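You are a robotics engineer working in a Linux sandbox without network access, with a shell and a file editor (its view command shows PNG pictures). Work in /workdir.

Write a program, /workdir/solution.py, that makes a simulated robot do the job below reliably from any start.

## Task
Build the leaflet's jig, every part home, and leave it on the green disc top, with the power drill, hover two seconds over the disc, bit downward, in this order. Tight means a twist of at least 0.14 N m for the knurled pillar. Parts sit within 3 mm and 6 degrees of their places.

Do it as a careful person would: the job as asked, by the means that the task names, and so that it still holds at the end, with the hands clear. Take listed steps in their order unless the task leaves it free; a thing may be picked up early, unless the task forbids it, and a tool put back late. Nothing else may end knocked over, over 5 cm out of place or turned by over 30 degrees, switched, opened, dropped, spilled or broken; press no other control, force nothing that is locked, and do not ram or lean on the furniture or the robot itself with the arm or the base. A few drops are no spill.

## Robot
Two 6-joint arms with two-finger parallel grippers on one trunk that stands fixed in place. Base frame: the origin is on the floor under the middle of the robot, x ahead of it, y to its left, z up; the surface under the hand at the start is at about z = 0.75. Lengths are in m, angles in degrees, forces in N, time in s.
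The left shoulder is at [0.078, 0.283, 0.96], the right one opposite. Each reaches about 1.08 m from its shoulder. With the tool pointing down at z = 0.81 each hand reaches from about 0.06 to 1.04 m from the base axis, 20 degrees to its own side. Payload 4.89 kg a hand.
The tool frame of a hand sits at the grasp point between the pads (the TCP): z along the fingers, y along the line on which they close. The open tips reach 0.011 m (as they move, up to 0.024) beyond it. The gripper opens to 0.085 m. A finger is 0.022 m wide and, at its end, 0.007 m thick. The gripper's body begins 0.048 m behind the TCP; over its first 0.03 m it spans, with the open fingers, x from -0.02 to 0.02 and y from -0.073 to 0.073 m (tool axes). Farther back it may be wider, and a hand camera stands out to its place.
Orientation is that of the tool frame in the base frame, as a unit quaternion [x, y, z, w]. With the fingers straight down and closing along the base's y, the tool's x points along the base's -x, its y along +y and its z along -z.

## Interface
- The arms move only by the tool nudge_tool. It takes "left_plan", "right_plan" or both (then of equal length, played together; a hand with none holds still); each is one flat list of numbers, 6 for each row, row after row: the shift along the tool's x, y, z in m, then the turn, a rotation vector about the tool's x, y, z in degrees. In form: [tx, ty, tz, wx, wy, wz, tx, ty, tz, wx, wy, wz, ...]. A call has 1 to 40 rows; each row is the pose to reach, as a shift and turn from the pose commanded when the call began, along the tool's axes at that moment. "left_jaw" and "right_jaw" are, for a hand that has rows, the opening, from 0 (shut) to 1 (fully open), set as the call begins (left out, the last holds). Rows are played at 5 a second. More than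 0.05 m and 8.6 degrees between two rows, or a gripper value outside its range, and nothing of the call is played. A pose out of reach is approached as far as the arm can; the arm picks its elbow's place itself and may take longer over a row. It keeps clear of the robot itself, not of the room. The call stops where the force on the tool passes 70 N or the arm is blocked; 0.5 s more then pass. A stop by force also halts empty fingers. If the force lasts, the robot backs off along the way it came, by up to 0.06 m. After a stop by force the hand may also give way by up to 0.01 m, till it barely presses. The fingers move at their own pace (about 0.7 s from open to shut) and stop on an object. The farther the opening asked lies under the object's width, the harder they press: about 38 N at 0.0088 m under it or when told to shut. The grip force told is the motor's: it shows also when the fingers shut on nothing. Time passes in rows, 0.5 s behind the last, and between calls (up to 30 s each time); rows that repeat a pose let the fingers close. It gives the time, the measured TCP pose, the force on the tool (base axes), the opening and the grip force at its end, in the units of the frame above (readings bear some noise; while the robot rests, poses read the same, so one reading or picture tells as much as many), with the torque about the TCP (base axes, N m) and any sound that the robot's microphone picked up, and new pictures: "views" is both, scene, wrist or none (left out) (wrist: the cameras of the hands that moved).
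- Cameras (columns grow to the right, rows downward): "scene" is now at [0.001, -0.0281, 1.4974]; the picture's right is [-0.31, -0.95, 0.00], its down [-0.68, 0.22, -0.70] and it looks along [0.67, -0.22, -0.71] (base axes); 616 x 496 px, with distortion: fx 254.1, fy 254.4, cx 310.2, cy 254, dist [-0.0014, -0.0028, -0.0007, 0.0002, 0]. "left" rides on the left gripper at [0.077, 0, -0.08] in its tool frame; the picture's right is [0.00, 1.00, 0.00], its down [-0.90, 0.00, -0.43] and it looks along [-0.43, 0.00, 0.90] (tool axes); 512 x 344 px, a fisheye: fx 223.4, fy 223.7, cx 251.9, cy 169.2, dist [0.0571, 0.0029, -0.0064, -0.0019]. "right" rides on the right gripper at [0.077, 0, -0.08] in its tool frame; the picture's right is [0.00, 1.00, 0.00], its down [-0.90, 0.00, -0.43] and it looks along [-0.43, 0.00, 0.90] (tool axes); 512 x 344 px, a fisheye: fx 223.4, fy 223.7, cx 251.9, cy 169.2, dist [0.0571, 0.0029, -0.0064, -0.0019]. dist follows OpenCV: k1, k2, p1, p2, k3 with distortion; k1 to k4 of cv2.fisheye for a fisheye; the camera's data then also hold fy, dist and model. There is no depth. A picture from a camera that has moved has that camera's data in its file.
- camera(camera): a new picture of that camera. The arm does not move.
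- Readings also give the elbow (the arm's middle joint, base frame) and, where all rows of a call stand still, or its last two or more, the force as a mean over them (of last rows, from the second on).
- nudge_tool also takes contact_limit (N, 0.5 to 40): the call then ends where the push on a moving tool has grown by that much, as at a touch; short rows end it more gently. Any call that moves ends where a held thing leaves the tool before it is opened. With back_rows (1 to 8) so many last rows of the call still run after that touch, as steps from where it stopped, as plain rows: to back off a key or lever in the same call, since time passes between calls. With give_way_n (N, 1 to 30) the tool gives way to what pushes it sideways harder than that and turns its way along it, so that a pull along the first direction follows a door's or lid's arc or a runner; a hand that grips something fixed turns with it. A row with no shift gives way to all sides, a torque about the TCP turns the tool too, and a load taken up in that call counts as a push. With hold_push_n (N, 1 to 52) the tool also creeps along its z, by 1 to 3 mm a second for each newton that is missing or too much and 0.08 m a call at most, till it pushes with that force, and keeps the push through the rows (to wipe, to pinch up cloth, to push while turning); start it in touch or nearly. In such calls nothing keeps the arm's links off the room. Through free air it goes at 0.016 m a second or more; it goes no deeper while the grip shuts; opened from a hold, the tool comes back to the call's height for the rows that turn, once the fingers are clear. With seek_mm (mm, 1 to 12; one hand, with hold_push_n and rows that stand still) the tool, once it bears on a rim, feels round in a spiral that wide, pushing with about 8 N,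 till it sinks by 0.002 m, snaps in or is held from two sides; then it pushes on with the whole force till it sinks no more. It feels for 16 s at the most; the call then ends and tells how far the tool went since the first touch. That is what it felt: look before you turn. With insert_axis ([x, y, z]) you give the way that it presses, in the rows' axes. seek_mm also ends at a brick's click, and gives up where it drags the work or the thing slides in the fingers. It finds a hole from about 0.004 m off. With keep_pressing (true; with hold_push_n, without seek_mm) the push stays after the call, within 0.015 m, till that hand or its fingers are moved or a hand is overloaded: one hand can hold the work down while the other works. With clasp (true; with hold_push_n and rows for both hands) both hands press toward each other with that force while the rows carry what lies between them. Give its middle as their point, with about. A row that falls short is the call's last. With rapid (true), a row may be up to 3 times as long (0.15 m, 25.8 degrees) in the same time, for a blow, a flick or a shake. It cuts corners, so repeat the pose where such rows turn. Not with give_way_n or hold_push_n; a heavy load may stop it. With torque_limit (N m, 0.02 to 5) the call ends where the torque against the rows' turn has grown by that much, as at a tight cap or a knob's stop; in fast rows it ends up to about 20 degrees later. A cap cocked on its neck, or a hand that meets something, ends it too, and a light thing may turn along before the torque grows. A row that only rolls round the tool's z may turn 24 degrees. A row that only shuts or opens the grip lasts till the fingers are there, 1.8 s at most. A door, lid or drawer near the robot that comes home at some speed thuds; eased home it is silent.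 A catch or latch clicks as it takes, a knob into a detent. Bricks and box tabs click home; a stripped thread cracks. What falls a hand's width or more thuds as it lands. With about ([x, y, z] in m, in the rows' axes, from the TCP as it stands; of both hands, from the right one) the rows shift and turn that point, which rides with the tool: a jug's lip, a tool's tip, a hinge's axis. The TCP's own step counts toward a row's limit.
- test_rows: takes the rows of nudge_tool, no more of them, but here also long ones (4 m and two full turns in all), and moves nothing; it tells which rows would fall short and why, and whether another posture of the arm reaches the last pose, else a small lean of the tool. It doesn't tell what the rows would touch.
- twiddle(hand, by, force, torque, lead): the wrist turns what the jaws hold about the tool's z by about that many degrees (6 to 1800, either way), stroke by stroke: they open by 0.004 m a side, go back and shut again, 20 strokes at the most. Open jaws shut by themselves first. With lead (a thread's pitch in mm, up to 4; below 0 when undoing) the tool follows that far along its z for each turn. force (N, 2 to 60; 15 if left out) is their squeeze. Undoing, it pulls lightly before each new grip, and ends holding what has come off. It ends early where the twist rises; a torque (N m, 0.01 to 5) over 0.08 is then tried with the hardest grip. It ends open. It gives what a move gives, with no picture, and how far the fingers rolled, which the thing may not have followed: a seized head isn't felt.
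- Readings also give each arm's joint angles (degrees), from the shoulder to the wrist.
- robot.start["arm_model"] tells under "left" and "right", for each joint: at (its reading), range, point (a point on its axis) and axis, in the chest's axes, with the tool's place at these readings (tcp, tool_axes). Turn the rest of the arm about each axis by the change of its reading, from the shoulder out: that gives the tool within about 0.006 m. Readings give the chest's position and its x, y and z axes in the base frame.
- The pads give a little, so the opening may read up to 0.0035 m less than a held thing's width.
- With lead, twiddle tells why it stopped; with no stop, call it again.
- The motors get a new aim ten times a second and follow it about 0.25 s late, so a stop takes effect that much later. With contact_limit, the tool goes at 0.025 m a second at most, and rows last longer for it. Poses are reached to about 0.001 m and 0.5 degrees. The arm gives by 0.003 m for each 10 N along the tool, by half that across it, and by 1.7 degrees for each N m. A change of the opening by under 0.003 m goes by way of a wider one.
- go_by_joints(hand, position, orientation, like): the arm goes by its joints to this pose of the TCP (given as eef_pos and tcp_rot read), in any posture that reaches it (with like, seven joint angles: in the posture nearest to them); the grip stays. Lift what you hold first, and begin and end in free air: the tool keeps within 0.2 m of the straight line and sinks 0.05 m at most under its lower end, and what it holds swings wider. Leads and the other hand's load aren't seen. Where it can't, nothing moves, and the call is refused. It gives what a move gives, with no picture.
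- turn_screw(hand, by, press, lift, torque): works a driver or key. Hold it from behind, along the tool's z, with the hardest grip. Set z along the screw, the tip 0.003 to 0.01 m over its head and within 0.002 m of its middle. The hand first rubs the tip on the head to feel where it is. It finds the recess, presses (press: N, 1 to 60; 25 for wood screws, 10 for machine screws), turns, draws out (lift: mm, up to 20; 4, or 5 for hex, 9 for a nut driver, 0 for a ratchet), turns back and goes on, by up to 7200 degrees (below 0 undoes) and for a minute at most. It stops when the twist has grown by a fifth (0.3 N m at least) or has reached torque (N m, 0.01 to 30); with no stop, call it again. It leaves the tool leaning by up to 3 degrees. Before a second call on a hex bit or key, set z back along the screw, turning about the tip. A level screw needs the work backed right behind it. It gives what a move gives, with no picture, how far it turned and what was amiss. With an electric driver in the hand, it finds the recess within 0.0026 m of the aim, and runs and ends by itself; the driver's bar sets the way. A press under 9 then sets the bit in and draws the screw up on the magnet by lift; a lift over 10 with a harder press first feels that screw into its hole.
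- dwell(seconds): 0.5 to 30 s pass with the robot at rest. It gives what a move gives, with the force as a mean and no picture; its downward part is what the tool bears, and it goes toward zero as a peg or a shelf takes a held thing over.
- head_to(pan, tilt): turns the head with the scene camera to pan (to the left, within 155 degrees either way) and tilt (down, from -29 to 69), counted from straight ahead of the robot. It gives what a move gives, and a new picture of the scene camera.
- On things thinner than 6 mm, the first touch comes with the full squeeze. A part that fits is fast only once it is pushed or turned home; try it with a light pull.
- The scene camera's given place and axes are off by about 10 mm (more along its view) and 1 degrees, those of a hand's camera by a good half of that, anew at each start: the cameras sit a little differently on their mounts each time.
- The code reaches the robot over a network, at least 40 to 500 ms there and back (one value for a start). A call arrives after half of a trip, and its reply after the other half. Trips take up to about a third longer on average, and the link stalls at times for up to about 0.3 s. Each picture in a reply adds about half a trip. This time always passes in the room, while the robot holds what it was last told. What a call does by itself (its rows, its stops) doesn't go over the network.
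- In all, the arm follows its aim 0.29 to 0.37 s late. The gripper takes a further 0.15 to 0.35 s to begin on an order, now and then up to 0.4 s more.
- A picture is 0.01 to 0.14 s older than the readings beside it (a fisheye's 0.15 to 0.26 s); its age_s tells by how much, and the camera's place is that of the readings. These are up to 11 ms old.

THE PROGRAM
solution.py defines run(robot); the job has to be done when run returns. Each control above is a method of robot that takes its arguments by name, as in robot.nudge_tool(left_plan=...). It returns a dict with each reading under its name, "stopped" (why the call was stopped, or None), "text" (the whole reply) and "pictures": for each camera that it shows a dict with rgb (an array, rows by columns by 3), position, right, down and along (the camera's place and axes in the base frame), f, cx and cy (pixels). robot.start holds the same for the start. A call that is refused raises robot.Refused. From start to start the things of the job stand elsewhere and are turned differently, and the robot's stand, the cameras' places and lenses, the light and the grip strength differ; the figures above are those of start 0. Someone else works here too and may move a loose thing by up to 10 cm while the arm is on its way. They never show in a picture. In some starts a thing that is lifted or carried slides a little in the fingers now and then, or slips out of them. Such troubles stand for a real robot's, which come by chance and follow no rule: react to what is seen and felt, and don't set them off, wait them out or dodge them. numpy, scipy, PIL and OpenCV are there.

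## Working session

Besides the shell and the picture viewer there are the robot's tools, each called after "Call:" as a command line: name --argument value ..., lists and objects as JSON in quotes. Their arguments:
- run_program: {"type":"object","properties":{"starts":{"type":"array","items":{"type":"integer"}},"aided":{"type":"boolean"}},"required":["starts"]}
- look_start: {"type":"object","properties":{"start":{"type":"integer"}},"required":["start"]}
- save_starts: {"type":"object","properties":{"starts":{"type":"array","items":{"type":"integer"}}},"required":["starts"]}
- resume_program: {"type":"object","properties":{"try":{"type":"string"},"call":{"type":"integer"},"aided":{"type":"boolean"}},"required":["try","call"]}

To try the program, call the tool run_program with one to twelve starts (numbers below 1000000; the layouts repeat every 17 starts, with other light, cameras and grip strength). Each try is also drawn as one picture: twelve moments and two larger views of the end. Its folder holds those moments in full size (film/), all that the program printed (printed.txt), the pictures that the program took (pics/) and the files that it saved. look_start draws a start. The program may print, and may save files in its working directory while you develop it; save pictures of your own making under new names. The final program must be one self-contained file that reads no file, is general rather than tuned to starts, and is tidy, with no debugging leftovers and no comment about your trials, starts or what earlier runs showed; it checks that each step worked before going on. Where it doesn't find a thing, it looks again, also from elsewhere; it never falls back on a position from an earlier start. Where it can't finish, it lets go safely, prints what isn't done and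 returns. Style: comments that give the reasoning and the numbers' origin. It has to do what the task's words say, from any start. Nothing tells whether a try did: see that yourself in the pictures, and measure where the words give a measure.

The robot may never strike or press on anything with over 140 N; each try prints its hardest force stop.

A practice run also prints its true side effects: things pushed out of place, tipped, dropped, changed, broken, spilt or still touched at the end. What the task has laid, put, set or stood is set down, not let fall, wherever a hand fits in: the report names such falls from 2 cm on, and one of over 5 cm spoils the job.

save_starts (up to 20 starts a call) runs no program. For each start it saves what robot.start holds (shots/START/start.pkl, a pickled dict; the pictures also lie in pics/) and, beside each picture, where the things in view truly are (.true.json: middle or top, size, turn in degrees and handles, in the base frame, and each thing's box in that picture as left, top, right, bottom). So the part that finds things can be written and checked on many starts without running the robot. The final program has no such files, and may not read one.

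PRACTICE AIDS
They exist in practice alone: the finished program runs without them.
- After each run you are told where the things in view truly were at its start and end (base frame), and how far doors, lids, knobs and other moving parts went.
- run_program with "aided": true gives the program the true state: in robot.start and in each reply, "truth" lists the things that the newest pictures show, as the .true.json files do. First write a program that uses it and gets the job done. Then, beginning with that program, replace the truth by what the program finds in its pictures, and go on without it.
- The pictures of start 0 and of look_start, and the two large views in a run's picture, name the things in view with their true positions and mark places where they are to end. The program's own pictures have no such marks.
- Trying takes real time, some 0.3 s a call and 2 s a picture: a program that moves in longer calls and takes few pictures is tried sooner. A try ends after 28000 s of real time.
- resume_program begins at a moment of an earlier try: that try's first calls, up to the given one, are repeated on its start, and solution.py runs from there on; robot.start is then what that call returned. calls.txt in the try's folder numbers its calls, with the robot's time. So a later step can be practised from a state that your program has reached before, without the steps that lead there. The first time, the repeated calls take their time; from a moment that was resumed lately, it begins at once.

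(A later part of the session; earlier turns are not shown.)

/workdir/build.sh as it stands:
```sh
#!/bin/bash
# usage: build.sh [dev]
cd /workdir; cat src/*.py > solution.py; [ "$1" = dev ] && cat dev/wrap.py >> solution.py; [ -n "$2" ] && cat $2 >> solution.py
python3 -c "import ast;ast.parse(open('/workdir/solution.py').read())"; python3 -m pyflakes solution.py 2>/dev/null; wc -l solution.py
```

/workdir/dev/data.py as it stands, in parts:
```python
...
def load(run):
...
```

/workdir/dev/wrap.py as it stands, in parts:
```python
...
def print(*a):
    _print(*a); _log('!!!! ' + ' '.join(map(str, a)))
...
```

Call:
run_program --starts '[124,125,126,127,128,129,130,131,132,133,134,135]'

```text
start 124: the program ran to its end; ended at 1009 s after 441 calls; force stops 0; side effects: none; picture: runs/037_start124/film.png
truly, at the start (base frame, m): green disc top top [0.878, -0.462, 0.997], turned 2.0 degrees; jig base middle [0.865, 0.21, 0.777], turned -90.0 degrees; jig bridge middle [0.782, 0.21, 0.776], turned -90.0 degrees; knurled pillar middle [0.596, 0.313, 0.771], turned 152.0 degrees; drill bush middle [0.636, 0.18, 0.762], turned -162.0 degrees; knurled pillar middle [0.705, 0.245, 0.78], turned 0.0 degrees; drill bush middle [0.71, 0.033, 0.762], turned 155.0 degrees; power drill middle [1.03, -0.005, 0.888], turned 148.0 degrees; round green disc middle [0.878, -0.462, 0.888], turned 2.0 degrees
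truly, at the end (base frame, m): green disc top top [0.878, -0.462, 0.997], turned 2.0 degrees; jig base middle [0.88, -0.551, 1.004], turned -3.0 degrees; jig bridge middle [0.88, -0.551, 1.032], turned -3.0 degrees; knurled pillar middle [0.942, -0.554, 1.022], turned -150.0 degrees; drill bush middle [0.858, -0.549, 1.038], turned -162.0 degrees; knurled pillar middle [0.818, -0.548, 1.022], turned 126.0 degrees; drill bush middle [0.902, -0.552, 1.038], turned 109.0 degrees; power drill middle [1.036, -0.007, 0.888], turned 148.0 degrees; round green disc middle [0.878, -0.462, 0.888], turned 2.0 degrees
truly, parts that move: drill chuck turns from 0 (shut) to 360 (open) degrees: 0 at the start, 0 to 0 on the way, -0 at the end; drill torque collar turns from 0 (shut) to 240 (open) degrees: 240 at the start, 240 to 240 on the way, 240 at the end; drill speed switch slides from 0 (shut) to 12 (open) mm: 0 at the start, 0 to 0 on the way, 0 at the end; drill trigger slides from 0 (shut) to 9 (open) mm: -0 at the start, -0 to -0 on the way, -0 at the end; battery release button turns from 0 (shut) to 12 (open) degrees: -0 at the start, -0 to -0 on the way, -0 at the end; drill direction switch slides from -5 (shut) to 5 (open) mm: 5 at the start, 5 to 5 on the way, 5 at the end
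fit bridge: there is no room to grip the bridge
fit bush: the bush 1 slipped out of the fingers
fit bush: the fingers missed the bush 1
jig to disc: the base slipped out of the fingers

start 125: the program ran to its end; ended at 1449 s after 803 calls; force stops 0; side effects: jig pillar0 on the floor; picture: runs/037_start125/film.png
truly, at the start (base frame, m): green disc top top [0.712, -0.388, 0.997], turned 0.0 degrees; jig base middle [0.715, 0.26, 0.777], turned -90.0 degrees; jig bridge middle [0.632, 0.26, 0.776], turned -90.0 degrees; knurled pillar middle [0.554, 0.035, 0.771], turned 152.0 degrees; drill bush middle [0.477, 0.119, 0.762], turned 41.0 degrees; knurled pillar middle [0.469, 0.288, 0.771], turned -160.0 degrees; drill bush middle [0.555, 0.165, 0.77], turned 0.0 degrees; power drill middle [0.806, 0.046, 0.888], turned 164.0 degrees; round green disc middle [0.713, -0.388, 0.888], turned 0.0 degrees; drill chuck middle [0.686, 0.081, 0.948], turned to 0.0 degrees (shut 0.0, open 360.0)
truly, at the end (base frame, m): green disc top top [0.712, -0.388, 0.997], turned 0.0 degrees; jig base middle [0.719, 0.261, 0.777], turned -87.0 degrees; jig bridge middle [0.632, 0.26, 0.776], turned -90.0 degrees; drill bush middle [0.477, 0.119, 0.762], turned 41.0 degrees; knurled pillar middle [0.716, 0.323, 0.794], turned -110.0 degrees; drill bush middle [0.555, 0.165, 0.77], turned 0.0 degrees; power drill middle [0.806, 0.046, 0.888], turned 164.0 degrees; round green disc middle [0.713, -0.388, 0.888], turned 0.0 degrees
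truly, parts that move: drill chuck turns from 0 (shut) to 360 (open) degrees: 0 at the start, 0 to 0 on the way, 0 at the end; drill torque collar turns from 0 (shut) to 240 (open) degrees: 240 at the start, 240 to 240 on the way, 240 at the end; drill speed switch slides from 0 (shut) to 12 (open) mm: 0 at the start, 0 to 0 on the way, 0 at the end; drill trigger slides from 0 (shut) to 9 (open) mm: -0 at the start, -0 to -0 on the way, -0 at the end; battery release button turns from 0 (shut) to 12 (open) degrees: -0 at the start, -0 to -0 on the way, -0 at the end; drill direction switch slides from -5 (shut) to 5 (open) mm: 5 at the start, 5 to 5 on the way, 5 at the end
fit pillar: the pillar 1 slipped out of the fingers
fit pillar: the pillar 2 slipped out of the fingers
fit pillar: no pillar is in sight
fit pillar: no pillar is in sight
fit pillar: no pillar is in sight
fit pillar: no pillar is in sight
fit pillar: no pillar is in sight
fit pillar: no pillar is in sight
fit pillar: no pillar is in sight
fit pillar: no pillar is in sight
fit pillar: no pillar is in sight
Not done: fit pillar, fit bridge, fit bush, fit bush, jig to disc, hover drill

start 126: the program ran to its end; ended at 930 s after 403 calls; force stops 0; side effects: none; picture: runs/037_start126/film.png
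truly, at the start (base frame, m): green disc top top [0.754, -0.417, 0.997], turned -2.0 degrees; jig base middle [0.765, 0.21, 0.777], turned -90.0 degrees; jig bridge middle [0.682, 0.21, 0.776], turned -90.0 degrees; knurled pillar middle [0.53, 0.329, 0.771], turned 73.0 degrees; drill bush middle [0.641, 0.039, 0.762], turned -147.0 degrees; knurled pillar middle [0.605, 0.245, 0.78], turned 0.0 degrees; drill bush middle [0.494, 0.125, 0.762], turned -157.0 degrees; power drill middle [0.988, 0.011, 0.888], turned -164.0 degrees; round green disc middle [0.754, -0.417, 0.888], turned -2.0 degrees
truly, at the end (base frame, m): green disc top top [0.754, -0.417, 0.997], turned -2.0 degrees; jig base middle [0.761, -0.514, 1.004], turned 179.0 degrees; jig bridge middle [0.761, -0.514, 1.032], turned 179.0 degrees; knurled pillar middle [0.699, -0.514, 1.022], turned -111.0 degrees; drill bush middle [0.783, -0.514, 1.038], turned 93.0 degrees; drill bush middle [0.739, -0.514, 1.038], turned 22.0 degrees; power drill middle [0.988, 0.0, 0.888], turned -166.0 degrees; round green disc middle [0.754, -0.417, 0.888], turned -2.0 degrees
truly, parts that move: drill chuck turns from 0 (shut) to 360 (open) degrees: 0 at the start, 0 to 0 on the way, -0 at the end; drill torque collar turns from 0 (shut) to 240 (open) degrees: 240 at the start, 240 to 240 on the way, 240 at the end; drill speed switch slides from 0 (shut) to 12 (open) mm: 0 at the start, 0 to 0 on the way, 0 at the end; battery release button turns from 0 (shut) to 12 (open) degrees: -0 at the start, -0 to -0 on the way, -0 at the end; drill trigger slides from 0 (shut) to 9 (open) mm: -0 at the start, -0 to -0 on the way, -0 at the end; drill direction switch slides from -5 (shut) to 5 (open) mm: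 5 at the start, 5 to 5 on the way, 5 at the end
fit pillar: the pillar 2 slipped out of the fingers
fit bridge: the fingers missed the bridge

start 127: the program ran to its end; ended at 844 s after 365 calls; force stops 0; side effects: none; picture: runs/037_start127/film.png
truly, at the start (base frame, m): green disc top top [0.836, -0.462, 0.997], turned 0.0 degrees; jig base middle [0.815, 0.16, 0.777], turned -90.0 degrees; jig bridge middle [0.732, 0.16, 0.776], turned -90.0 degrees; knurled pillar middle [0.655, 0.255, 0.78], turned 0.0 degrees; drill bush middle [0.543, 0.099, 0.762], turned 2.0 degrees; knurled pillar middle [0.552, 0.145, 0.771], turned -159.0 degrees; drill bush middle [0.578, -0.082, 0.762], turned 64.0 degrees; power drill middle [1.02, -0.025, 0.888], turned 150.0 degrees; round green disc middle [0.836, -0.462, 0.888], turned 0.0 degrees
truly, at the end (base frame, m): green disc top top [0.836, -0.462, 0.997], turned 0.0 degrees; jig base middle [0.833, -0.567, 1.004], turned -4.0 degrees; jig bridge middle [0.833, -0.567, 1.032], turned -4.0 degrees; knurled pillar middle [0.771, -0.562, 1.022], turned 123.0 degrees; drill bush middle [0.811, -0.565, 1.038], turned -3.0 degrees; drill bush middle [0.855, -0.569, 1.038], turned 62.0 degrees; power drill middle [1.018, -0.024, 0.888], turned 149.0 degrees; round green disc middle [0.836, -0.462, 0.888], turned 0.0 degrees
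truly, parts that move: drill chuck turns from 0 (shut) to 360 (open) degrees: 0 at the start, 0 to 0 on the way, 0 at the end; drill torque collar turns from 0 (shut) to 240 (open) degrees: 240 at the start, 240 to 240 on the way, 240 at the end; drill trigger slides from 0 (shut) to 9 (open) mm: -0 at the start, -0 to -0 on the way, -0 at the end; drill speed switch slides from 0 (shut) to 12 (open) mm: 0 at the start, 0 to 0 on the way, 0 at the end; battery release button turns from 0 (shut) to 12 (open) degrees: -0 at the start, -0 to -0 on the way, -0 at the end; drill direction switch slides from -5 (shut) to 5 (open) mm: 5 at the start, 5 to 5 on the way, 5 at the end
fit bush: the fingers missed the bush 1

start 128: the program ran to its end; ended at 908 s after 422 calls; force stops 0; side effects: none; picture: runs/037_start128/film.png
truly, at the start (base frame, m): green disc top top [0.775, -0.36, 0.997], turned 3.0 degrees; jig base middle [0.765, 0.26, 0.777], turned -90.0 degrees; jig bridge middle [0.682, 0.26, 0.776], turned -90.0 degrees; knurled pillar middle [0.605, 0.355, 0.78], turned 0.0 degrees; drill bush middle [0.546, 0.061, 0.762], turned -2.0 degrees; knurled pillar middle [0.605, 0.295, 0.78], turned 0.0 degrees; drill bush middle [0.505, 0.187, 0.762], turned -106.0 degrees; power drill middle [0.956, 0.083, 0.888], turned -164.0 degrees; round green disc middle [0.775, -0.36, 0.888], turned 3.0 degrees
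truly, at the end (base frame, m): green disc top top [0.775, -0.36, 0.997], turned 3.0 degrees; jig base middle [0.781, -0.444, 1.004], turned 5.0 degrees; jig bridge middle [0.781, -0.444, 1.032], turned 5.0 degrees; drill bush middle [0.803, -0.442, 1.038], turned -6.0 degrees; knurled pillar middle [0.719, -0.449, 1.022], turned -166.0 degrees; drill bush middle [0.759, -0.446, 1.038], turned -109.0 degrees; power drill middle [0.954, 0.086, 0.888], turned -164.0 degrees; round green disc middle [0.775, -0.36, 0.888], turned 3.0 degrees
truly, parts that move: drill chuck turns from 0 (shut) to 360 (open) degrees: 0 at the start, 0 to 0 on the way, -0 at the end; drill torque collar turns from 0 (shut) to 240 (open) degrees: 240 at the start, 240 to 240 on the way, 240 at the end; drill speed switch slides from 0 (shut) to 12 (open) mm: 0 at the start, 0 to 0 on the way, 0 at the end; battery release button turns from 0 (shut) to 12 (open) degrees: -0 at the start, -0 to -0 on the way, -0 at the end; drill trigger slides from 0 (shut) to 9 (open) mm: -0 at the start, -0 to -0 on the way, -0 at the end; drill direction switch slides from -5 (shut) to 5 (open) mm: 5 at the start, 5 to 5 on the way, 5 at the end
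fit bridge: the bridge slipped out of the fingers
fit bush: the bush 1 slipped out of the fingers
jig to disc: the base slipped out of the fingers

start 129: the program ran to its end; ended at 682 s after 328 calls; force stops 0; side effects: none; picture: runs/037_start129/film.png
truly, at the start (base frame, m): green disc top top [0.764, -0.382, 0.997], turned 1.0 degrees; jig base middle [0.765, 0.26, 0.777], turned -90.0 degrees; jig bridge middle [0.682, 0.26, 0.776], turned -90.0 degrees; knurled pillar middle [0.514, 0.24, 0.771], turned 105.0 degrees; drill bush middle [0.529, 0.07, 0.762], turned -48.0 degrees; knurled pillar middle [0.605, 0.295, 0.78], turned 0.0 degrees; drill bush middle [0.505, 0.356, 0.762], turned 32.0 degrees; power drill middle [0.951, 0.043, 0.888], turned 161.0 degrees; round green disc middle [0.764, -0.382, 0.888], turned 1.0 degrees
truly, at the end (base frame, m): green disc top top [0.764, -0.382, 0.997], turned 1.0 degrees; jig base middle [0.774, -0.473, 1.004], turned 2.0 degrees; jig bridge middle [0.773, -0.473, 1.032], turned 2.0 degrees; drill bush middle [0.795, -0.472, 1.038], turned -46.0 degrees; knurled pillar middle [0.712, -0.475, 1.022], turned 130.0 degrees; drill bush middle [0.751, -0.474, 1.038], turned 23.0 degrees; power drill middle [0.95, 0.043, 0.888], turned 161.0 degrees; round green disc middle [0.764, -0.382, 0.888], turned 1.0 degrees
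truly, parts that move: drill chuck turns from 0 (shut) to 360 (open) degrees: 0 at the start, 0 to 0 on the way, 0 at the end; drill torque collar turns from 0 (shut) to 240 (open) degrees: 240 at the start, 240 to 240 on the way, 240 at the end; drill speed switch slides from 0 (shut) to 12 (open) mm: 0 at the start, 0 to 0 on the way, 0 at the end; battery release button turns from 0 (shut) to 12 (open) degrees: -0 at the start, -0 to -0 on the way, -0 at the end; drill trigger slides from 0 (shut) to 9 (open) mm: -0 at the start, -0 to -0 on the way, -0 at the end; drill direction switch slides from -5 (shut) to 5 (open) mm: 5 at the start, 5 to 5 on the way, 5 at the end

start 130: the program ran to its end; ended at 812 s after 327 calls; force stops 0; side effects: none; picture: runs/037_start130/film.png
truly, at the start (base frame, m): green disc top top [0.756, -0.433, 0.997], turned 2.0 degrees; jig base middle [0.765, 0.26, 0.777], turned -90.0 degrees; jig bridge middle [0.682, 0.26, 0.776], turned -90.0 degrees; knurled pillar middle [0.489, 0.335, 0.771], turned -150.0 degrees; drill bush middle [0.527, 0.142, 0.762], turned 80.0 degrees; knurled pillar middle [0.511, 0.402, 0.771], turned 26.0 degrees; drill bush middle [0.5, 0.193, 0.762], turned -101.0 degrees; power drill middle [0.918, 0.062, 0.888], turned 176.0 degrees; round green disc middle [0.757, -0.433, 0.888], turned 2.0 degrees
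truly, at the end (base frame, m): green disc top top [0.756, -0.433, 0.997], turned 2.0 degrees; jig base middle [0.756, -0.532, 1.004], turned -2.0 degrees; jig bridge middle [0.757, -0.532, 1.032], turned -2.0 degrees; knurled pillar middle [0.694, -0.529, 1.022], turned -28.0 degrees; drill bush middle [0.735, -0.531, 1.038], turned 109.0 degrees; drill bush middle [0.779, -0.533, 1.038], turned -103.0 degrees; power drill middle [0.915, 0.062, 0.888], turned 176.0 degrees; round green disc middle [0.757, -0.433, 0.888], turned 2.0 degrees
truly, parts that move: drill chuck turns from 0 (shut) to 360 (open) degrees: 0 at the start, 0 to 0 on the way, 0 at the end; drill torque collar turns from 0 (shut) to 240 (open) degrees: 240 at the start, 240 to 240 on the way, 240 at the end; drill speed switch slides from 0 (shut) to 12 (open) mm: 0 at the start, 0 to 0 on the way, 0 at the end; drill trigger slides from 0 (shut) to 9 (open) mm: -0 at the start, -0 to -0 on the way, -0 at the end; battery release button turns from 0 (shut) to 12 (open) degrees: -0 at the start, -0 to -0 on the way, -0 at the end; drill direction switch slides from -5 (shut) to 5 (open) mm: 5 at the start, 5 to 5 on the way, 5 at the end

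start 131: the program ran to its end; ended at 850 s after 331 calls; force stops 0; side effects: none; picture: runs/037_start131/film.png
truly, at the start (base frame, m): green disc top top [0.768, -0.463, 0.997], turned 5.0 degrees; jig base middle [0.765, 0.21, 0.777], turned -90.0 degrees; jig bridge middle [0.682, 0.21, 0.776], turned -90.0 degrees; knurled pillar middle [0.503, 0.338, 0.771], turned 106.0 degrees; drill bush middle [0.605, 0.175, 0.77], turned 0.0 degrees; knurled pillar middle [0.501, 0.27, 0.771], turned -58.0 degrees; drill bush middle [0.526, 0.155, 0.762], turned 54.0 degrees; power drill middle [0.934, 0.031, 0.888], turned -176.0 degrees; round green disc middle [0.769, -0.463, 0.888], turned 5.0 degrees
truly, at the end (base frame, m): green disc top top [0.768, -0.463, 0.997], turned 5.0 degrees; jig base middle [0.772, -0.558, 1.004], turned -4.0 degrees; jig bridge middle [0.772, -0.559, 1.032], turned -4.0 degrees; drill bush middle [0.75, -0.557, 1.038], turned 3.0 degrees; knurled pillar middle [0.71, -0.554, 1.022], turned 68.0 degrees; drill bush middle [0.794, -0.56, 1.038], turned 64.0 degrees; power drill middle [0.926, 0.031, 0.888], turned -178.0 degrees; round green disc middle [0.769, -0.463, 0.888], turned 5.0 degrees
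truly, parts that move: drill chuck turns from 0 (shut) to 360 (open) degrees: 0 at the start, 0 to 0 on the way, 0 at the end; drill torque collar turns from 0 (shut) to 240 (open) degrees: 240 at the start, 240 to 240 on the way, 240 at the end; drill speed switch slides from 0 (shut) to 12 (open) mm: 0 at the start, 0 to 0 on the way, 0 at the end; drill trigger slides from 0 (shut) to 9 (open) mm: -0 at the start, -0 to -0 on the way, -0 at the end; battery release button turns from 0 (shut) to 12 (open) degrees: -0 at the start, -0 to -0 on the way, -0 at the end; drill direction switch slides from -5 (shut) to 5 (open) mm: 5 at the start, 5 to 5 on the way, 5 at the end

start 132: the program ran to its end; ended at 729 s after 343 calls; force stops 0; side effects: none; picture: runs/037_start132/film.png
truly, at the start (base frame, m): green disc top top [0.765, -0.35, 0.997], turned 0.0 degrees; jig base middle [0.765, 0.31, 0.777], turned -90.0 degrees; jig bridge middle [0.682, 0.31, 0.776], turned -90.0 degrees; knurled pillar middle [0.605, 0.405, 0.78], turned 0.0 degrees; drill bush middle [0.565, 0.117, 0.762], turned -20.0 degrees; knurled pillar middle [0.524, 0.328, 0.771], turned -4.0 degrees; drill bush middle [0.523, 0.28, 0.762], turned -147.0 degrees; power drill middle [0.976, 0.104, 0.888], turned 147.0 degrees; round green disc middle [0.766, -0.35, 0.888], turned 0.0 degrees
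truly, at the end (base frame, m): green disc top top [0.765, -0.35, 0.997], turned 0.0 degrees; jig base middle [0.782, -0.443, 1.004], turned 5.0 degrees; jig bridge middle [0.783, -0.443, 1.032], turned 5.0 degrees; knurled pillar middle [0.72, -0.449, 1.022], turned 130.0 degrees; drill bush middle [0.805, -0.442, 1.038], turned -17.0 degrees; drill bush middle [0.761, -0.445, 1.038], turned -153.0 degrees; power drill middle [0.973, 0.11, 0.888], turned 147.0 degrees; round green disc middle [0.766, -0.35, 0.888], turned 0.0 degrees
truly, parts that move: drill chuck turns from 0 (shut) to 360 (open) degrees: 0 at the start, 0 to 0 on the way, 0 at the end; drill torque collar turns from 0 (shut) to 240 (open) degrees: 240 at the start, 240 to 240 on the way, 240 at the end; drill speed switch slides from 0 (shut) to 12 (open) mm: 0 at the start, 0 to 0 on the way, 0 at the end; drill trigger slides from 0 (shut) to 9 (open) mm: -0 at the start, -0 to -0 on the way, -0 at the end; battery release button turns from 0 (shut) to 12 (open) degrees: -0 at the start, -0 to -0 on the way, -0 at the end; drill direction switch slides from -5 (shut) to 5 (open) mm: 5 at the start, 5 to 5 on the way, 5 at the end

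start 133: the program ran to its end; ended at 823 s after 392 calls; force stops 0; side effects: none; picture: runs/037_start133/film.png
truly, at the start (base frame, m): green disc top top [0.831, -0.414, 0.997], turned 0.0 degrees; jig base middle [0.815, 0.26, 0.777], turned -90.0 degrees; jig bridge middle [0.732, 0.26, 0.776], turned -90.0 degrees; knurled pillar middle [0.655, 0.355, 0.78], turned 0.0 degrees; drill bush middle [0.573, 0.27, 0.762], turned 156.0 degrees; knurled pillar middle [0.655, 0.295, 0.78], turned 0.0 degrees; drill bush middle [0.581, 0.127, 0.762], turned 143.0 degrees; power drill middle [0.856, 0.017, 0.888], turned 147.0 degrees; round green disc middle [0.832, -0.414, 0.888], turned 0.0 degrees
truly, at the end (base frame, m): green disc top top [0.831, -0.414, 0.997], turned 0.0 degrees; jig base middle [0.833, -0.511, 1.004], turned 0.0 degrees; jig bridge middle [0.832, -0.511, 1.032], turned 0.0 degrees; drill bush middle [0.81, -0.511, 1.038], turned 157.0 degrees; knurled pillar middle [0.771, -0.511, 1.022], turned -142.0 degrees; drill bush middle [0.854, -0.511, 1.038], turned 145.0 degrees; power drill middle [0.856, 0.017, 0.888], turned 147.0 degrees; round green disc middle [0.832, -0.414, 0.888], turned 0.0 degrees
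truly, parts that move: drill chuck turns from 0 (shut) to 360 (open) degrees: 0 at the start, 0 to 0 on the way, -0 at the end; drill torque collar turns from 0 (shut) to 240 (open) degrees: 240 at the start, 240 to 240 on the way, 240 at the end; drill speed switch slides from 0 (shut) to 12 (open) mm: 0 at the start, 0 to 0 on the way, 0 at the end; drill trigger slides from 0 (shut) to 9 (open) mm: -0 at the start, -0 to -0 on the way, -0 at the end; battery release button turns from 0 (shut) to 12 (open) degrees: -0 at the start, -0 to -0 on the way, -0 at the end; drill direction switch slides from -5 (shut) to 5 (open) mm: 5 at the start, 5 to 5 on the way, 5 at the end
fit pillar: the pillar 1 slipped out of the fingers
fit bridge: the bridge slipped out of the fingers
fit bridge: there is no room to grip the bridge

start 134: the program ran to its end; ended at 854 s after 360 calls; force stops 0; side effects: none; picture: runs/037_start134/film.png
truly, at the start (base frame, m): green disc top top [0.757, -0.474, 0.997], turned 2.0 degrees; jig base middle [0.765, 0.21, 0.777], turned -90.0 degrees; jig bridge middle [0.682, 0.21, 0.776], turned -90.0 degrees; knurled pillar middle [0.503, 0.287, 0.771], turned 108.0 degrees; drill bush middle [0.533, 0.223, 0.762], turned 114.0 degrees; knurled pillar middle [0.605, 0.245, 0.78], turned 0.0 degrees; drill bush middle [0.501, -0.046, 0.762], turned 50.0 degrees; power drill middle [0.866, -0.059, 0.888], turned 177.0 degrees; round green disc middle [0.757, -0.474, 0.888], turned 2.0 degrees; drill chuck middle [0.741, -0.052, 0.948], turned to 0.0 degrees (shut 0.0, open 360.0)
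truly, at the end (base frame, m): green disc top top [0.757, -0.474, 0.997], turned 2.0 degrees; jig base middle [0.757, -0.563, 1.004], turned -5.0 degrees; jig bridge middle [0.757, -0.564, 1.032], turned -5.0 degrees; drill bush middle [0.735, -0.562, 1.038], turned 109.0 degrees; knurled pillar middle [0.695, -0.558, 1.022], turned 121.0 degrees; drill bush middle [0.779, -0.565, 1.038], turned 45.0 degrees; power drill middle [0.857, -0.058, 0.888], turned 176.0 degrees; round green disc middle [0.757, -0.474, 0.888], turned 2.0 degrees
truly, parts that move: drill chuck turns from 0 (shut) to 360 (open) degrees: 0 at the start, 0 to 0 on the way, -0 at the end; drill torque collar turns from 0 (shut) to 240 (open) degrees: 240 at the start, 240 to 240 on the way, 240 at the end; drill speed switch slides from 0 (shut) to 12 (open) mm: 0 at the start, 0 to 0 on the way, 0 at the end; drill trigger slides from 0 (shut) to 9 (open) mm: -0 at the start, -0 to -0 on the way, -0 at the end; battery release button turns from 0 (shut) to 12 (open) degrees: -0 at the start, -0 to -0 on the way, -0 at the end; drill direction switch slides from -5 (shut) to 5 (open) mm: 5 at the start, 5 to 5 on the way, 5 at the end
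fit bridge: the bridge does not go down over the pins

start 135: the program ran to its end; ended at 726 s after 345 calls; force stops 0; side effects: none; picture: runs/037_start135/film.png
truly, at the start (base frame, m): green disc top top [0.731, -0.406, 0.997], turned -4.0 degrees; jig base middle [0.715, 0.26, 0.777], turned -90.0 degrees; jig bridge middle [0.632, 0.26, 0.776], turned -90.0 degrees; knurled pillar middle [0.457, 0.247, 0.771], turned 10.0 degrees; drill bush middle [0.458, 0.086, 0.762], turned 87.0 degrees; knurled pillar middle [0.555, 0.295, 0.78], turned 0.0 degrees; drill bush middle [0.446, 0.295, 0.762], turned 72.0 degrees; power drill middle [0.925, 0.015, 0.888], turned 174.0 degrees; round green disc middle [0.731, -0.406, 0.888], turned -4.0 degrees
truly, at the end (base frame, m): green disc top top [0.731, -0.406, 0.997], turned -4.0 degrees; jig base middle [0.731, -0.491, 1.004], turned 1.0 degrees; jig bridge middle [0.731, -0.491, 1.032], turned 1.0 degrees; drill bush middle [0.753, -0.491, 1.038], turned 92.0 degrees; knurled pillar middle [0.669, -0.492, 1.022], turned 127.0 degrees; drill bush middle [0.709, -0.492, 1.038], turned 69.0 degrees; power drill middle [0.923, 0.014, 0.888], turned 173.0 degrees; round green disc middle [0.731, -0.406, 0.888], turned -4.0 degrees
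truly, parts that move: drill chuck turns from 0 (shut) to 360 (open) degrees: 0 at the start, 0 to 0 on the way, 0 at the end; drill torque collar turns from 0 (shut) to 240 (open) degrees: 240 at the start, 240 to 240 on the way, 240 at the end; drill speed switch slides from 0 (shut) to 12 (open) mm: 0 at the start, 0 to 0 on the way, 0 at the end; battery release button turns from 0 (shut) to 12 (open) degrees: -0 at the start, -0 to -0 on the way, -0 at the end; drill trigger slides from 0 (shut) to 9 (open) mm: -0 at the start, -0 to -0 on the way, -0 at the end; drill direction switch slides from -5 (shut) to 5 (open) mm: 5 at the start, 5 to 5 on the way, 5 at the end
fit bush: the fingers missed the bush 1
```

View /workdir/runs/037_start125/film.png

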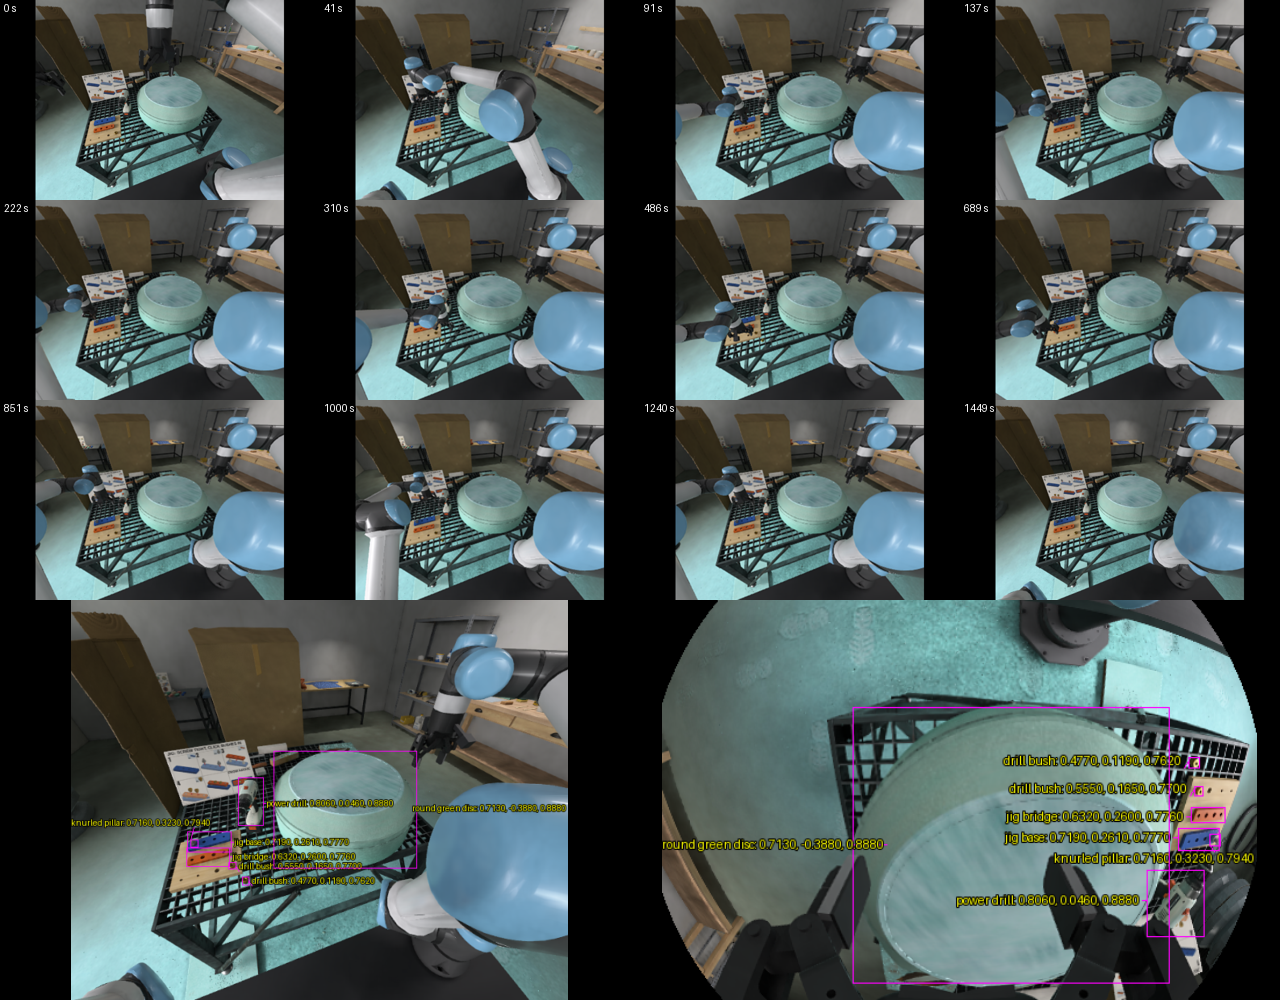

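```bash
cd /workdir; ls runs/037_start125; ls runs/037_start125/pics | head -150 | grep -v json | tr '\n' ' '; echo; head -c 600 runs/037_start125/calls.txt; echo; sed -n 36,70p runs/037_start125/calls.txt | cut -c1-160
```

```text
calls.txt
film
film.png
pics
printed.txt
solution.py
000_left.png 000_right.png 000_scene.png 002_right.png 005_right.png 008_left.png 011_left.png 013_left.png 015_left.png 018_left.png 020_left.png 023_left.png 025_left.png 031_right.png 034_right.png 039_left.png 042_left.png 044_left.png 047_left.png 049_left.png 064_left.png 066_left.png 069_left.png 071_left.png 073_left.png 076_left.png 078_left.png 081_left.png 089_left.png 147_left.png 150_left.png 152_left.png 154_left.png 157_left.png 168_left.png 170_left.png 172_left.png 174_left.png 176_left.png 179_left.png 181_left.png 183_left.png 185_left.png 188_left.png 190_left.png 192_left.png 194_left.png 196_left.png 198_left.png 201_left.png 203_left.png 205_left.png 207_left.png 209_left.png 212_left.png 214_left.png 216_left.png 218_left.png 221_left.png 223_left.png 225_left.png 227_left.png 229_left.png 232_left.png 234_left.png 236_left.png 238_left.png 240_left.png 242_left.png 245_left.png 247_left.png 249_left.png 251_left.png 253_left.png 255_left.png 
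1 3.2 s nudge_tool
2 3.3 s camera
3 5.5 s nudge_tool
4 5.6 s camera
5 8.1 s nudge_tool
6 10.3 s nudge_tool
7 10.4 s camera
8 12.2 s nudge_tool
9 12.3 s camera
10 14.1 s nudge_tool
11 14.2 s camera
12 16.0 s nudge_tool
13 16.1 s camera
14 18.3 s nudge_tool
15 18.4 s camera
16 21.6 s nudge_tool
17 21.7 s camera
18 26.1 s nudge_tool
19 26.2 s camera
20 30.8 s nudge_tool
21 30.9 s camera
22 34.4 s nudge_tool
23 41.0 s nudge_tool
24 44.0 s nudge_tool
25 44.1 s camera
26 46.3 s nudge_tool
27 46.4 s camera
28 51.4 s nudge_tool
29 52.7 s nudge_tool
30 56.2 s nudge_tool
31 56.3 s camera
32 57.7 s nudge
36 63.8 s nudge_tool
37 63.9 s camera
38 68.5 s nudge_tool
39 68.6 s camera
40 70.0 s nudge_tool
41 73.1 s nudge_tool
42 75.1 s nudge_tool
43 76.3 s nudge_tool
44 83.3 s nudge_tool
45 84.6 s nudge_tool
46 86.4 s nudge_tool
47 87.5 s nudge_tool
48 91.3 s nudge_tool
49 93.2 s nudge_tool
50 93.3 s camera
51 94.7 s nudge_tool
52 94.8 s camera
53 98.5 s nudge_tool
54 98.6 s camera
55 100.5 s nudge_tool
56 100.6 s camera
57 102.4 s nudge_tool
58 102.5 s camera
59 106.6 s nudge_tool
60 106.7 s camera
61 108.9 s nudge_tool
62 109.0 s camera
63 115.1 s nudge_tool
64 115.2 s camera
65 116.6 s nudge_tool
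66 119.7 s nudge_tool
67 121.7 s nudge_tool
68 123.0 s nudge_tool
69 129.4 s nudge_tool
70 129.5 s camera
```

```bash
cd /workdir && sed -n 122,146p runs/037_start125/calls.txt | tr '\n' ';'; python3 - <<'E'
import cv2, numpy as np, json
d='runs/037_start125/pics/'
ims=[]
for n in (152,154,157,168,170,172):
    im=cv2.imread(f'{d}{n}_left.png'); j=json.load(open(f'{d}{n}_left.json')); print(n,np.round(j['position'],3))
    cv2.putText(im,str(n),(5,20),0,0.7,(0,255,255),2); ims.append(im)
cv2.imwrite('pics/m125.png',np.vstack([np.hstack(ims[:3]),np.hstack(ims[3:])]))
E
cat dev/wrap.py | head -120; ls dev
```

```text
122 239.4 s nudge_tool;123 239.5 s camera;124 242.6 s nudge_tool;125 242.7 s camera;126 247.2 s nudge_tool;127 247.3 s camera;128 248.7 s nudge_tool;129 251.8 s nudge_tool;130 253.8 s nudge_tool;131 255.4 s nudge_tool;132 258.8 s nudge_tool;133 260.1 s nudge_tool;134 262.0 s nudge_tool;135 264.6 s nudge_tool;136 266.5 s nudge_tool;137 266.6 s camera;138 268.1 s nudge_tool;139 268.2 s camera;140 271.7 s nudge_tool;141 271.8 s camera;142 273.6 s nudge_tool;143 273.7 s camera;144 275.5 s nudge_tool;145 275.6 s camera;146 278.8 s nudge_tool;152 [0.552 0.037 1.068]
154 [0.492 0.101 0.919]
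157 [0.477 0.039 0.919]
168 [0.632 0.293 0.95 ]
170 [0.716 0.296 0.951]
172 [0.497 0.341 1.137]


# ==== development logging (not part of the final program)
import pickle as _pickle, sys as _sys, time as _time, traceback as _tb
_SHARES = []
_LOG, _VIEWS, _TRUTH, _ERR = [], [], {}, []
def _r(v, n=4): return np.round(np.asarray(v, float), n).tolist()
def _who():
    names = [f.name for f in _tb.extract_stack() if f.name not in ('<module>', '<listcomp>', '<genexpr>', 'run', '_run', 'attempt', '_who', '_log') and not f.name.startswith('_')]
    return '/'.join(names[-5:])
def _log(s): _LOG.append(s)
def _truth(o):
    for t in o.get('truth') or []:
        if 'centre' not in t or 'tilt' not in t or 'disc' in t['name']: continue
        seen = _TRUTH.setdefault(t['name'], [])
        key = (*t['centre'], t['yaw'] if 'jig' in t['name'] or 'power' in t['name'] else 0, t['tilt'])
        if key not in seen[-3:]:
            seen.append(key); _log(f"        TRUE {t['name']} {t['centre']} yaw {t['yaw']} tilt {t['tilt']}")
_play, _look = Hand.play, Hand.look
def _play2(self, rows, opening=None, **k):
    meant = self.aim[0] + self.aim[1] @ rows[-1][:3]
    out = _play(self, rows, opening, **k); o = self.reply
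    if not out and 'hold_push_n' not in k: _ERR.append((np.linalg.norm(rows[-1][:3]), *(self.place - meant)))
    known = ('time_s', 'left_', 'right_', 'chest', 'head pan', 'left joints', 'right joints', 'truth')
    extra = [l[:200] for l in o['text'].split('\n') if l and not l.startswith(known)]
    tilt = np.degrees(np.arccos(np.clip(-self.axes[2, 2], -1, 1)))
    _log(f"{o['time_s']:.1f} {self.side[0]} {_who()} n={len(rows)} {'' if opening is None else round(opening,3)}{k or ''} p={_r(self.place)} yaw={bearing(self.axes[:,1])-90:.1f} lean={tilt:.1f} F={_r(self.force,1)} T={o[self.side+'_ft_torque']} w={self.width} g={o[self.side+'_grasp_force']} {extra or ''}")
    return out
def _look2(self):
    o = self.robot.camera(camera=self.side)
    _VIEWS.append(dict(who=_who(), side=self.side, pic=o['pictures'][self.side], mount=self.mount, balance=self.balance, width=self.width, place=self.place, axes=self.axes, truth=o.get('truth'), time=o.get('time_s')))
    _log(f"      view {len(_VIEWS)-1} {_who()}"); _truth(o)
    return View(o['pictures'][self.side], self.mount, self.balance, self.width)
Hand.play, Hand.look = _play2, _look2
def _spy(name, show):
    f = globals()[name]
    def _g(*a, **k):
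        out = f(*a, **k)
        if name == 'fit_plates' and len(a) < 3: _SHARES.append(round(float(out[2]), 2)); return out
        _log(f"      {name} {show(out)} {_SHARES or ''}"); _SHARES.clear(); return out
    globals()[name] = _g
_pose = lambda p: p and f"{_r(p.place)} {p.yaw:.1f}"
_spy('fit_plates', lambda o: f"{[(p.name, _pose(q)) for p, q in o[0].items()]} {_r(o[1]) or ''} share {o[2]:.2f}")
_spy('fit_part', lambda o: f"{_r(o[0].middle)} tilt {tilt_of(o[0].axis):.0f} az {bearing(o[0].axis):.0f} {_r(o[1], 2)}")
_spy('match_plate', _pose); _spy('shows_mark', str)
_spy('spot_drill', _pose); _spy('spot_board', _pose)
_spy('spot_disc', lambda o: f"{_r(o[0])} {o[1]:.2f}")
_spy('spot_parts', lambda o: [_r(p[:2], 3) for p in o[:4]])
_scores = PartSight.scores
def _scores2(self, lie, shifts):
    out = _scores(self, lie, shifts)
    who = _sys._getframe(1).f_code.co_name
    if who in ('approach_part', 'height_over_seat'): _log(f"      score {who} {out.max():.2f}")
    return out
PartSight.scores = _scores2
_over_seat = Job.over_seat
def _over_seat2(self, *a, **k):
    out = _over_seat(self, *a, **k); _log(f"      over_seat {out if out is None else round(out * 1000, 2)}"); return out
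Job.over_seat = _over_seat2
_tighten = Job.tighten
def _tighten2(self, grip):
    n = len(_LOG); out = _tighten(self, grip)
    _log(f"      TIGHT {out} " + ' '.join(l.split('T=')[1].split(']')[0].split(', ')[2] for l in _LOG[n:] if ' n=1 ' in l)); return out
Job.tighten = _tighten2
_rwu = Job.note_face
def _rwu2(self, view):
    p = mottling(view, self.plates[BRIDGE]); _log(f"      face {p @ self.top_face:.2f} {p[::-1] @ self.top_face:.2f}"); return _rwu(self, view)
Job.note_face = _rwu2
_attempt = Job.attempt
def _attempt2(self, step, *a):
    t = max(self.left.reply['time_s'], self.right.reply['time_s'])
    _log(f"==== {step.__name__} {a} t={t}")
    _STATES.append((step.__name__, repr(a), t, _CALLS[0], repr(_plain({k: v for k, v in vars(self).items() if k not in ('robot', 'left', 'right', 'room')})), repr(_plain(vars(self.room))),
        [repr(_plain({k: v for k, v in vars(h).items() if k not in ('robot', 'room', 'reply')})) for h in (self.left, self.right)]))
    return _attempt(self, step, *a)
_STATES, _CALLS = [], [0]
class _Code(str):
    def __repr__(self): return str(self)
def _plain(v):
    for n in ('BASE', 'BRIDGE', 'PILLAR', 'BUSH'):
        if v is globals()[n]: return _Code(n)
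    if isinstance(v, np.ndarray): return _Code(f"np.array({v.tolist()}).reshape({v.shape})")
    if isinstance(v, np.generic): return v.item()
    if hasattr(v, '_fields'): return _Code(f"{type(v).__name__}(*{[_plain(x) for x in v]!r})")
    if isinstance(v, dict): return {_plain(k): _plain(x) for k, x in v.items()}
    if isinstance(v, (list, tuple, set)): return type(v)(_plain(x) for x in v)
    return v
class _Counting:
    def __init__(self, robot): self._r = robot
    def __getattr__(self, n):
        f = getattr(self._r, n)
        if n in ('start', 'Refused'): return f
        def g(**k):
            _CALLS[0] += 1; o = f(**k)
            if n == 'dwell':
                for c in ('scene', 'right'):
                    q = self._r.camera(camera=c)
                    for t in q.get('truth') or []:
                        if 'drill' in t['name'] and 'bush' not in t['name']: _log(f"        HOVER {t['name']} {t.get('centre')} yaw {t.get('yaw')} tilt {t.get('tilt')}")
            return o
        return g
Job.attempt = _attempt2
_print = print
def print(*a):
    _print(*a); _log('!!!! ' + ' '.join(map(str, a)))
_run = run
def run(robot):
    try: _run(_Counting(robot))
    finally:
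        np.save('err.npy', np.array(_ERR)); open('log.txt', 'w').write('\n'.join(_LOG) + '\n'); _pickle.dump(_VIEWS, open('views.pkl', 'wb')); _pickle.dump(_STATES, open('states.pkl', 'wb'))
cam0.py
d1.py
data.py
e20.py
e21.py
e22.py
e23.py
e24.py
e25.py
e26.py
e27.py
e28.py
e29.py
ed.py
ev.sh
ex1.py
ex2.py
ex3.py
ex4.py
ex5.py
ex6.py
ex7.py
extra.py
h1.py
inhand.py
insp
layouts.py
lg.sh
lib0.py
lib1.py
mont.py
mounts.pkl
out_src.txt
out_vC1.txt
out_vC2.txt
out_vC3.txt
p1.py
p10.py
p11.py
p2.py
p3.py
p4.py
p5.py
p6.py
p7.py
p8.py
p9.py
plan1.py
plan2.py
plan3.py
plan4.py
q1.py
q10.py
q11.py
q12.py
q13.py
q14.py
q2.py
q20.py
q21.py
q22.py
q23.py
q24.py
q25.py
q26.py
q27.py
q28.py
q29.py
q3.py
q30.out
q30.pkl
q30.py
q31.py
q32.out
q32.pkl
q32.py
q33.py
q34.py
q35.py
q36.py
q37.py
q4.py
q40.py
q41.py
q42.py
q43.py
q44.py
q45.py
q46.py
q47.py
q48.py
q5.py
q6.py
q7.py
q8.py
q9.py
res_src_bush.pkl
res_src_pillar.pkl
res_vB_pillar.pkl
res_vC1_pillar.pkl
res_vC2_pillar.pkl
res_vC3_pillar.pkl
res_vOldB_bush.pkl
res_vOld_bush.pkl
resume.py
seat.pkl
sh.sh
state.py
vB.py
vC1.py
vC2.py
vC3.py
vOld.py
vOldB.py
vw.py
wrap.py
x_cock.py
x_drop.py
x_dropjig.py
x_flip.py
x_inv.py
x_twist.py
```

View /workdir/pics/m125.png

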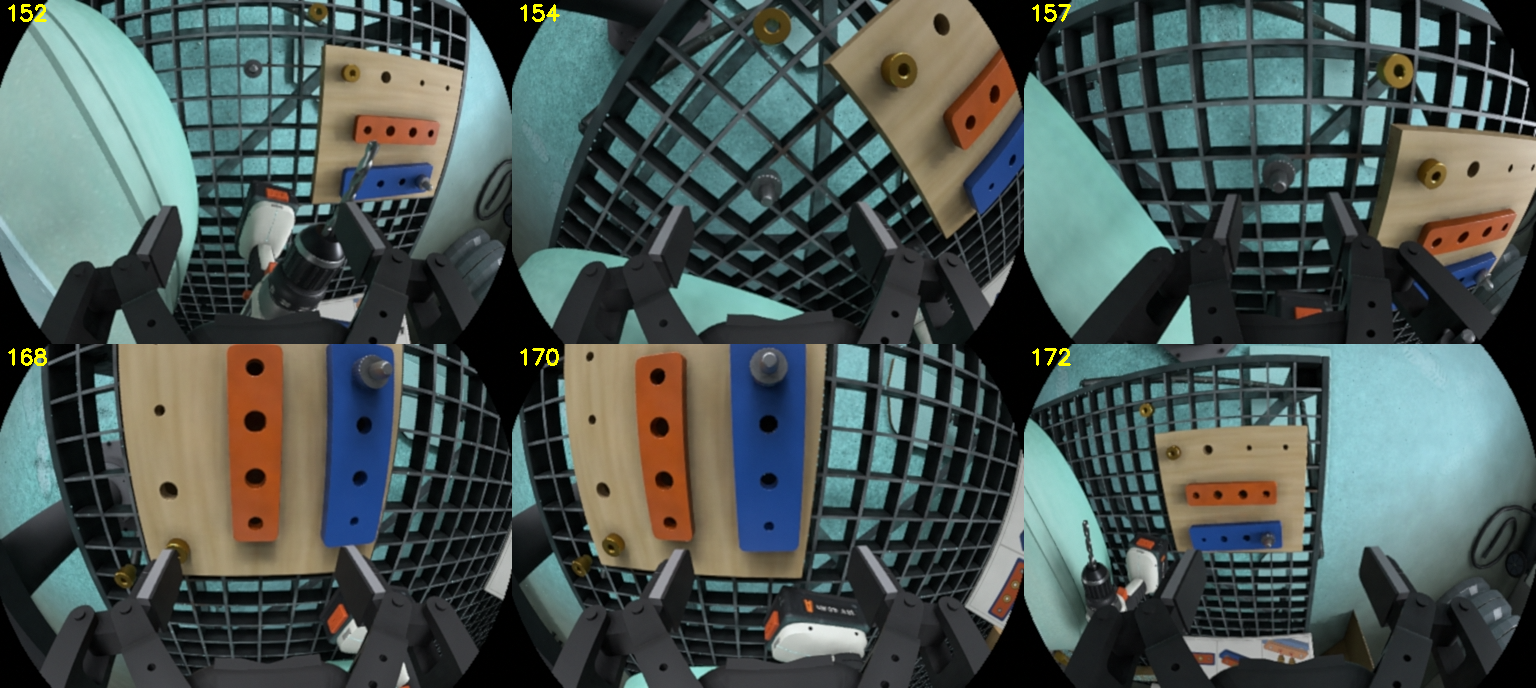

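```bash
cd /workdir && cat > dev/probe_watch.py <<'E'
import numpy as np
def show(tag,o):
    print(tag,o.get('time_s'),[(t['centre'],t['tilt']) for t in o.get('truth') or [] if 'pillar' in t['name']])
def run(robot):
    s=robot.start
    print('\n'.join(l[:220] for l in s['text'].split('\n') if not l.startswith(('right','chest','truth','head'))))
    for i in range(14):
        show('L',robot.camera(camera='left')); show('S',robot.camera(camera='scene'))
        if i>5: robot.dwell(seconds=1)
E
cp dev/probe_watch.py solution.py
```

```text
(no output)
```

Call:
resume_program --try "037_start125" --call 132 --aided true

```text
start 125: the program ran to its end; ended at 276 s after 36 calls; force stops 0; side effects: jig pillar0 on the floor; picture: runs/038_start125/film.png
truly, at the start (base frame, m): green disc top top [0.712, -0.388, 0.997], turned 0.0 degrees; jig base middle [0.715, 0.26, 0.777], turned -90.0 degrees; jig bridge middle [0.632, 0.26, 0.776], turned -90.0 degrees; knurled pillar middle [0.554, 0.035, 0.771], turned 152.0 degrees; drill bush middle [0.477, 0.119, 0.762], turned 41.0 degrees; knurled pillar middle [0.469, 0.288, 0.771], turned -160.0 degrees; drill bush middle [0.555, 0.165, 0.77], turned 0.0 degrees; power drill middle [0.806, 0.046, 0.888], turned 164.0 degrees; round green disc middle [0.713, -0.388, 0.888], turned 0.0 degrees; drill chuck middle [0.686, 0.081, 0.948], turned to 0.0 degrees (shut 0.0, open 360.0)
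truly, at the end (base frame, m): green disc top top [0.712, -0.388, 0.997], turned 0.0 degrees; jig base middle [0.719, 0.261, 0.777], turned -87.0 degrees; jig bridge middle [0.632, 0.26, 0.776], turned -90.0 degrees; drill bush middle [0.477, 0.119, 0.762], turned 41.0 degrees; knurled pillar middle [0.716, 0.323, 0.794], turned -110.0 degrees; drill bush middle [0.555, 0.165, 0.77], turned 0.0 degrees; power drill middle [0.806, 0.046, 0.888], turned 164.0 degrees; round green disc middle [0.713, -0.388, 0.888], turned 0.0 degrees; jig board middle [0.64, 0.26, 0.76], turned -90.0 degrees; drill chuck middle [0.686, 0.081, 0.948], turned to 0.0 degrees (shut 0.0, open 360.0); battery release button middle [0.731, 0.068, 0.787], turned to -0.0 degrees (shut 0.0, open 12.0); drill torque collar middle [0.723, 0.071, 0.948], turned to 240.0 degrees (shut 0.0, open 240.0); drill trigger middle [0.776, 0.055, 0.897], slid to -0.0 (shut 0.0, open 0.009); drill battery middle [0.789, 0.051, 0.776], turned 164.0 degrees; drill speed switch middle [0.791, 0.05, 0.982], slid to 0.0 (shut 0.0, open 0.012)
truly, parts that move: drill chuck turns from 0 (shut) to 360 (open) degrees: 0 at the start, 0 to 0 on the way, 0 at the end; drill torque collar turns from 0 (shut) to 240 (open) degrees: 240 at the start, 240 to 240 on the way, 240 at the end; drill speed switch slides from 0 (shut) to 12 (open) mm: 0 at the start, 0 to 0 on the way, 0 at the end; battery release button turns from 0 (shut) to 12 (open) degrees: -0 at the start, -0 to -0 on the way, -0 at the end; drill trigger slides from 0 (shut) to 9 (open) mm: -0 at the start, -0 to -0 on the way, -0 at the end
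time_s: 258.8
left_eef_pos: [0.6423, 0.2243, 0.8543]
left_tcp_rot: [0.261, 0.965, -0.002, -0.004]
left_wrist_force: [-0.1, -0.5, -0.4]
left_ft_torque: [0.03, 0.0, 0.01]
left_width: 0.015
left_grasp_force: 0.0
left_joint angles: [5.9, 26.9, 0.0, 101.2, 127.6, 89.9, -24.3]
left_elbow: [0.2516, 0.3942, 1.3375]
left joints allow a turn about the tool's z of: [150.0, -200.0]
stopped in row 14 (left hand): the held thing left the tool; the commanded pose is now the measured one
L None [([0.31, 0.384, 0.131], 108), ([0.716, 0.323, 0.794], 0)]
S None [([0.296, 0.409, 0.079], 107), ([0.716, 0.323, 0.794], 0)]
L None [([0.263, 0.436, 0.051], 44), ([0.716, 0.323, 0.794], 0)]
S None [([0.237, 0.454, 0.039], 111), ([0.716, 0.323, 0.794], 0)]
L None [([0.22, 0.449, 0.039], 93), ([0.716, 0.323, 0.794], 0)]
S None [([0.204, 0.449, 0.039], 90), ([0.716, 0.323, 0.794], 0)]
L None [([0.19, 0.449, 0.039], 90), ([0.716, 0.323, 0.794], 0)]
S None [([0.177, 0.449, 0.039], 90), ([0.716, 0.323, 0.794], 0)]
L None [([0.157, 0.45, 0.02], 90), ([0.716, 0.323, 0.794], 0)]
S None [([0.13, 0.45, 0.019], 90), ([0.716, 0.323, 0.794], 0)]
L None [([0.104, 0.451, 0.013], 90), ([0.716, 0.323, 0.794], 0)]
S None [([0.08, 0.452, 0.013], 90), ([0.716, 0.323, 0.794], 0)]
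L None [([0.057, 0.453, 0.013], 90), ([0.716, 0.323, 0.794], 0)]
S None [([0.035, 0.453, 0.013], 90), ([0.716, 0.323, 0.794], 0)]
L None [([-0.117, 0.458, 0.013], 90), ([0.716, 0.323, 0.794], 0)]
S None [([-0.122, 0.458, 0.013], 90), ([0.716, 0.323, 0.794], 0)]
L None [([-0.134, 0.459, 0.013], 90), ([0.716, 0.323, 0.794], 0)]
S None [([-0.134, 0.459, 0.013], 90), ([0.716, 0.323, 0.794], 0)]
L None [([-0.134, 0.459, 0.013], 90), ([0.716, 0.323, 0.794], 0)]
S None [([-0.134, 0.459, 0.013], 90), ([0.716, 0.323, 0.794], 0)]
L None [([-0.134, 0.459, 0.013], 90), ([0.716, 0.323, 0.794], 0)]
S None [([-0.134, 0.459, 0.013], 90), ([0.716, 0.323, 0.794], 0)]
L None [([-0.134, 0.459, 0.013], 90), ([0.716, 0.323, 0.794], 0)]
S None [([-0.134, 0.459, 0.013], 90), ([0.716, 0.323, 0.794], 0)]
L None [([-0.134, 0.459, 0.013], 90), ([0.716, 0.323, 0.794], 0)]
S None [([-0.134, 0.459, 0.013], 90), ([0.716, 0.323, 0.794], 0)]
L None [([-0.134, 0.459, 0.013], 90), ([0.716, 0.323, 0.794], 0)]
S None [([-0.134, 0.459, 0.013], 90), ([0.716, 0.323, 0.794], 0)]
```

```bash
cd /workdir && ./build.sh && cmp solution.py old/solution_037.py && echo restored
```

```text
1957 solution.py
restored
```

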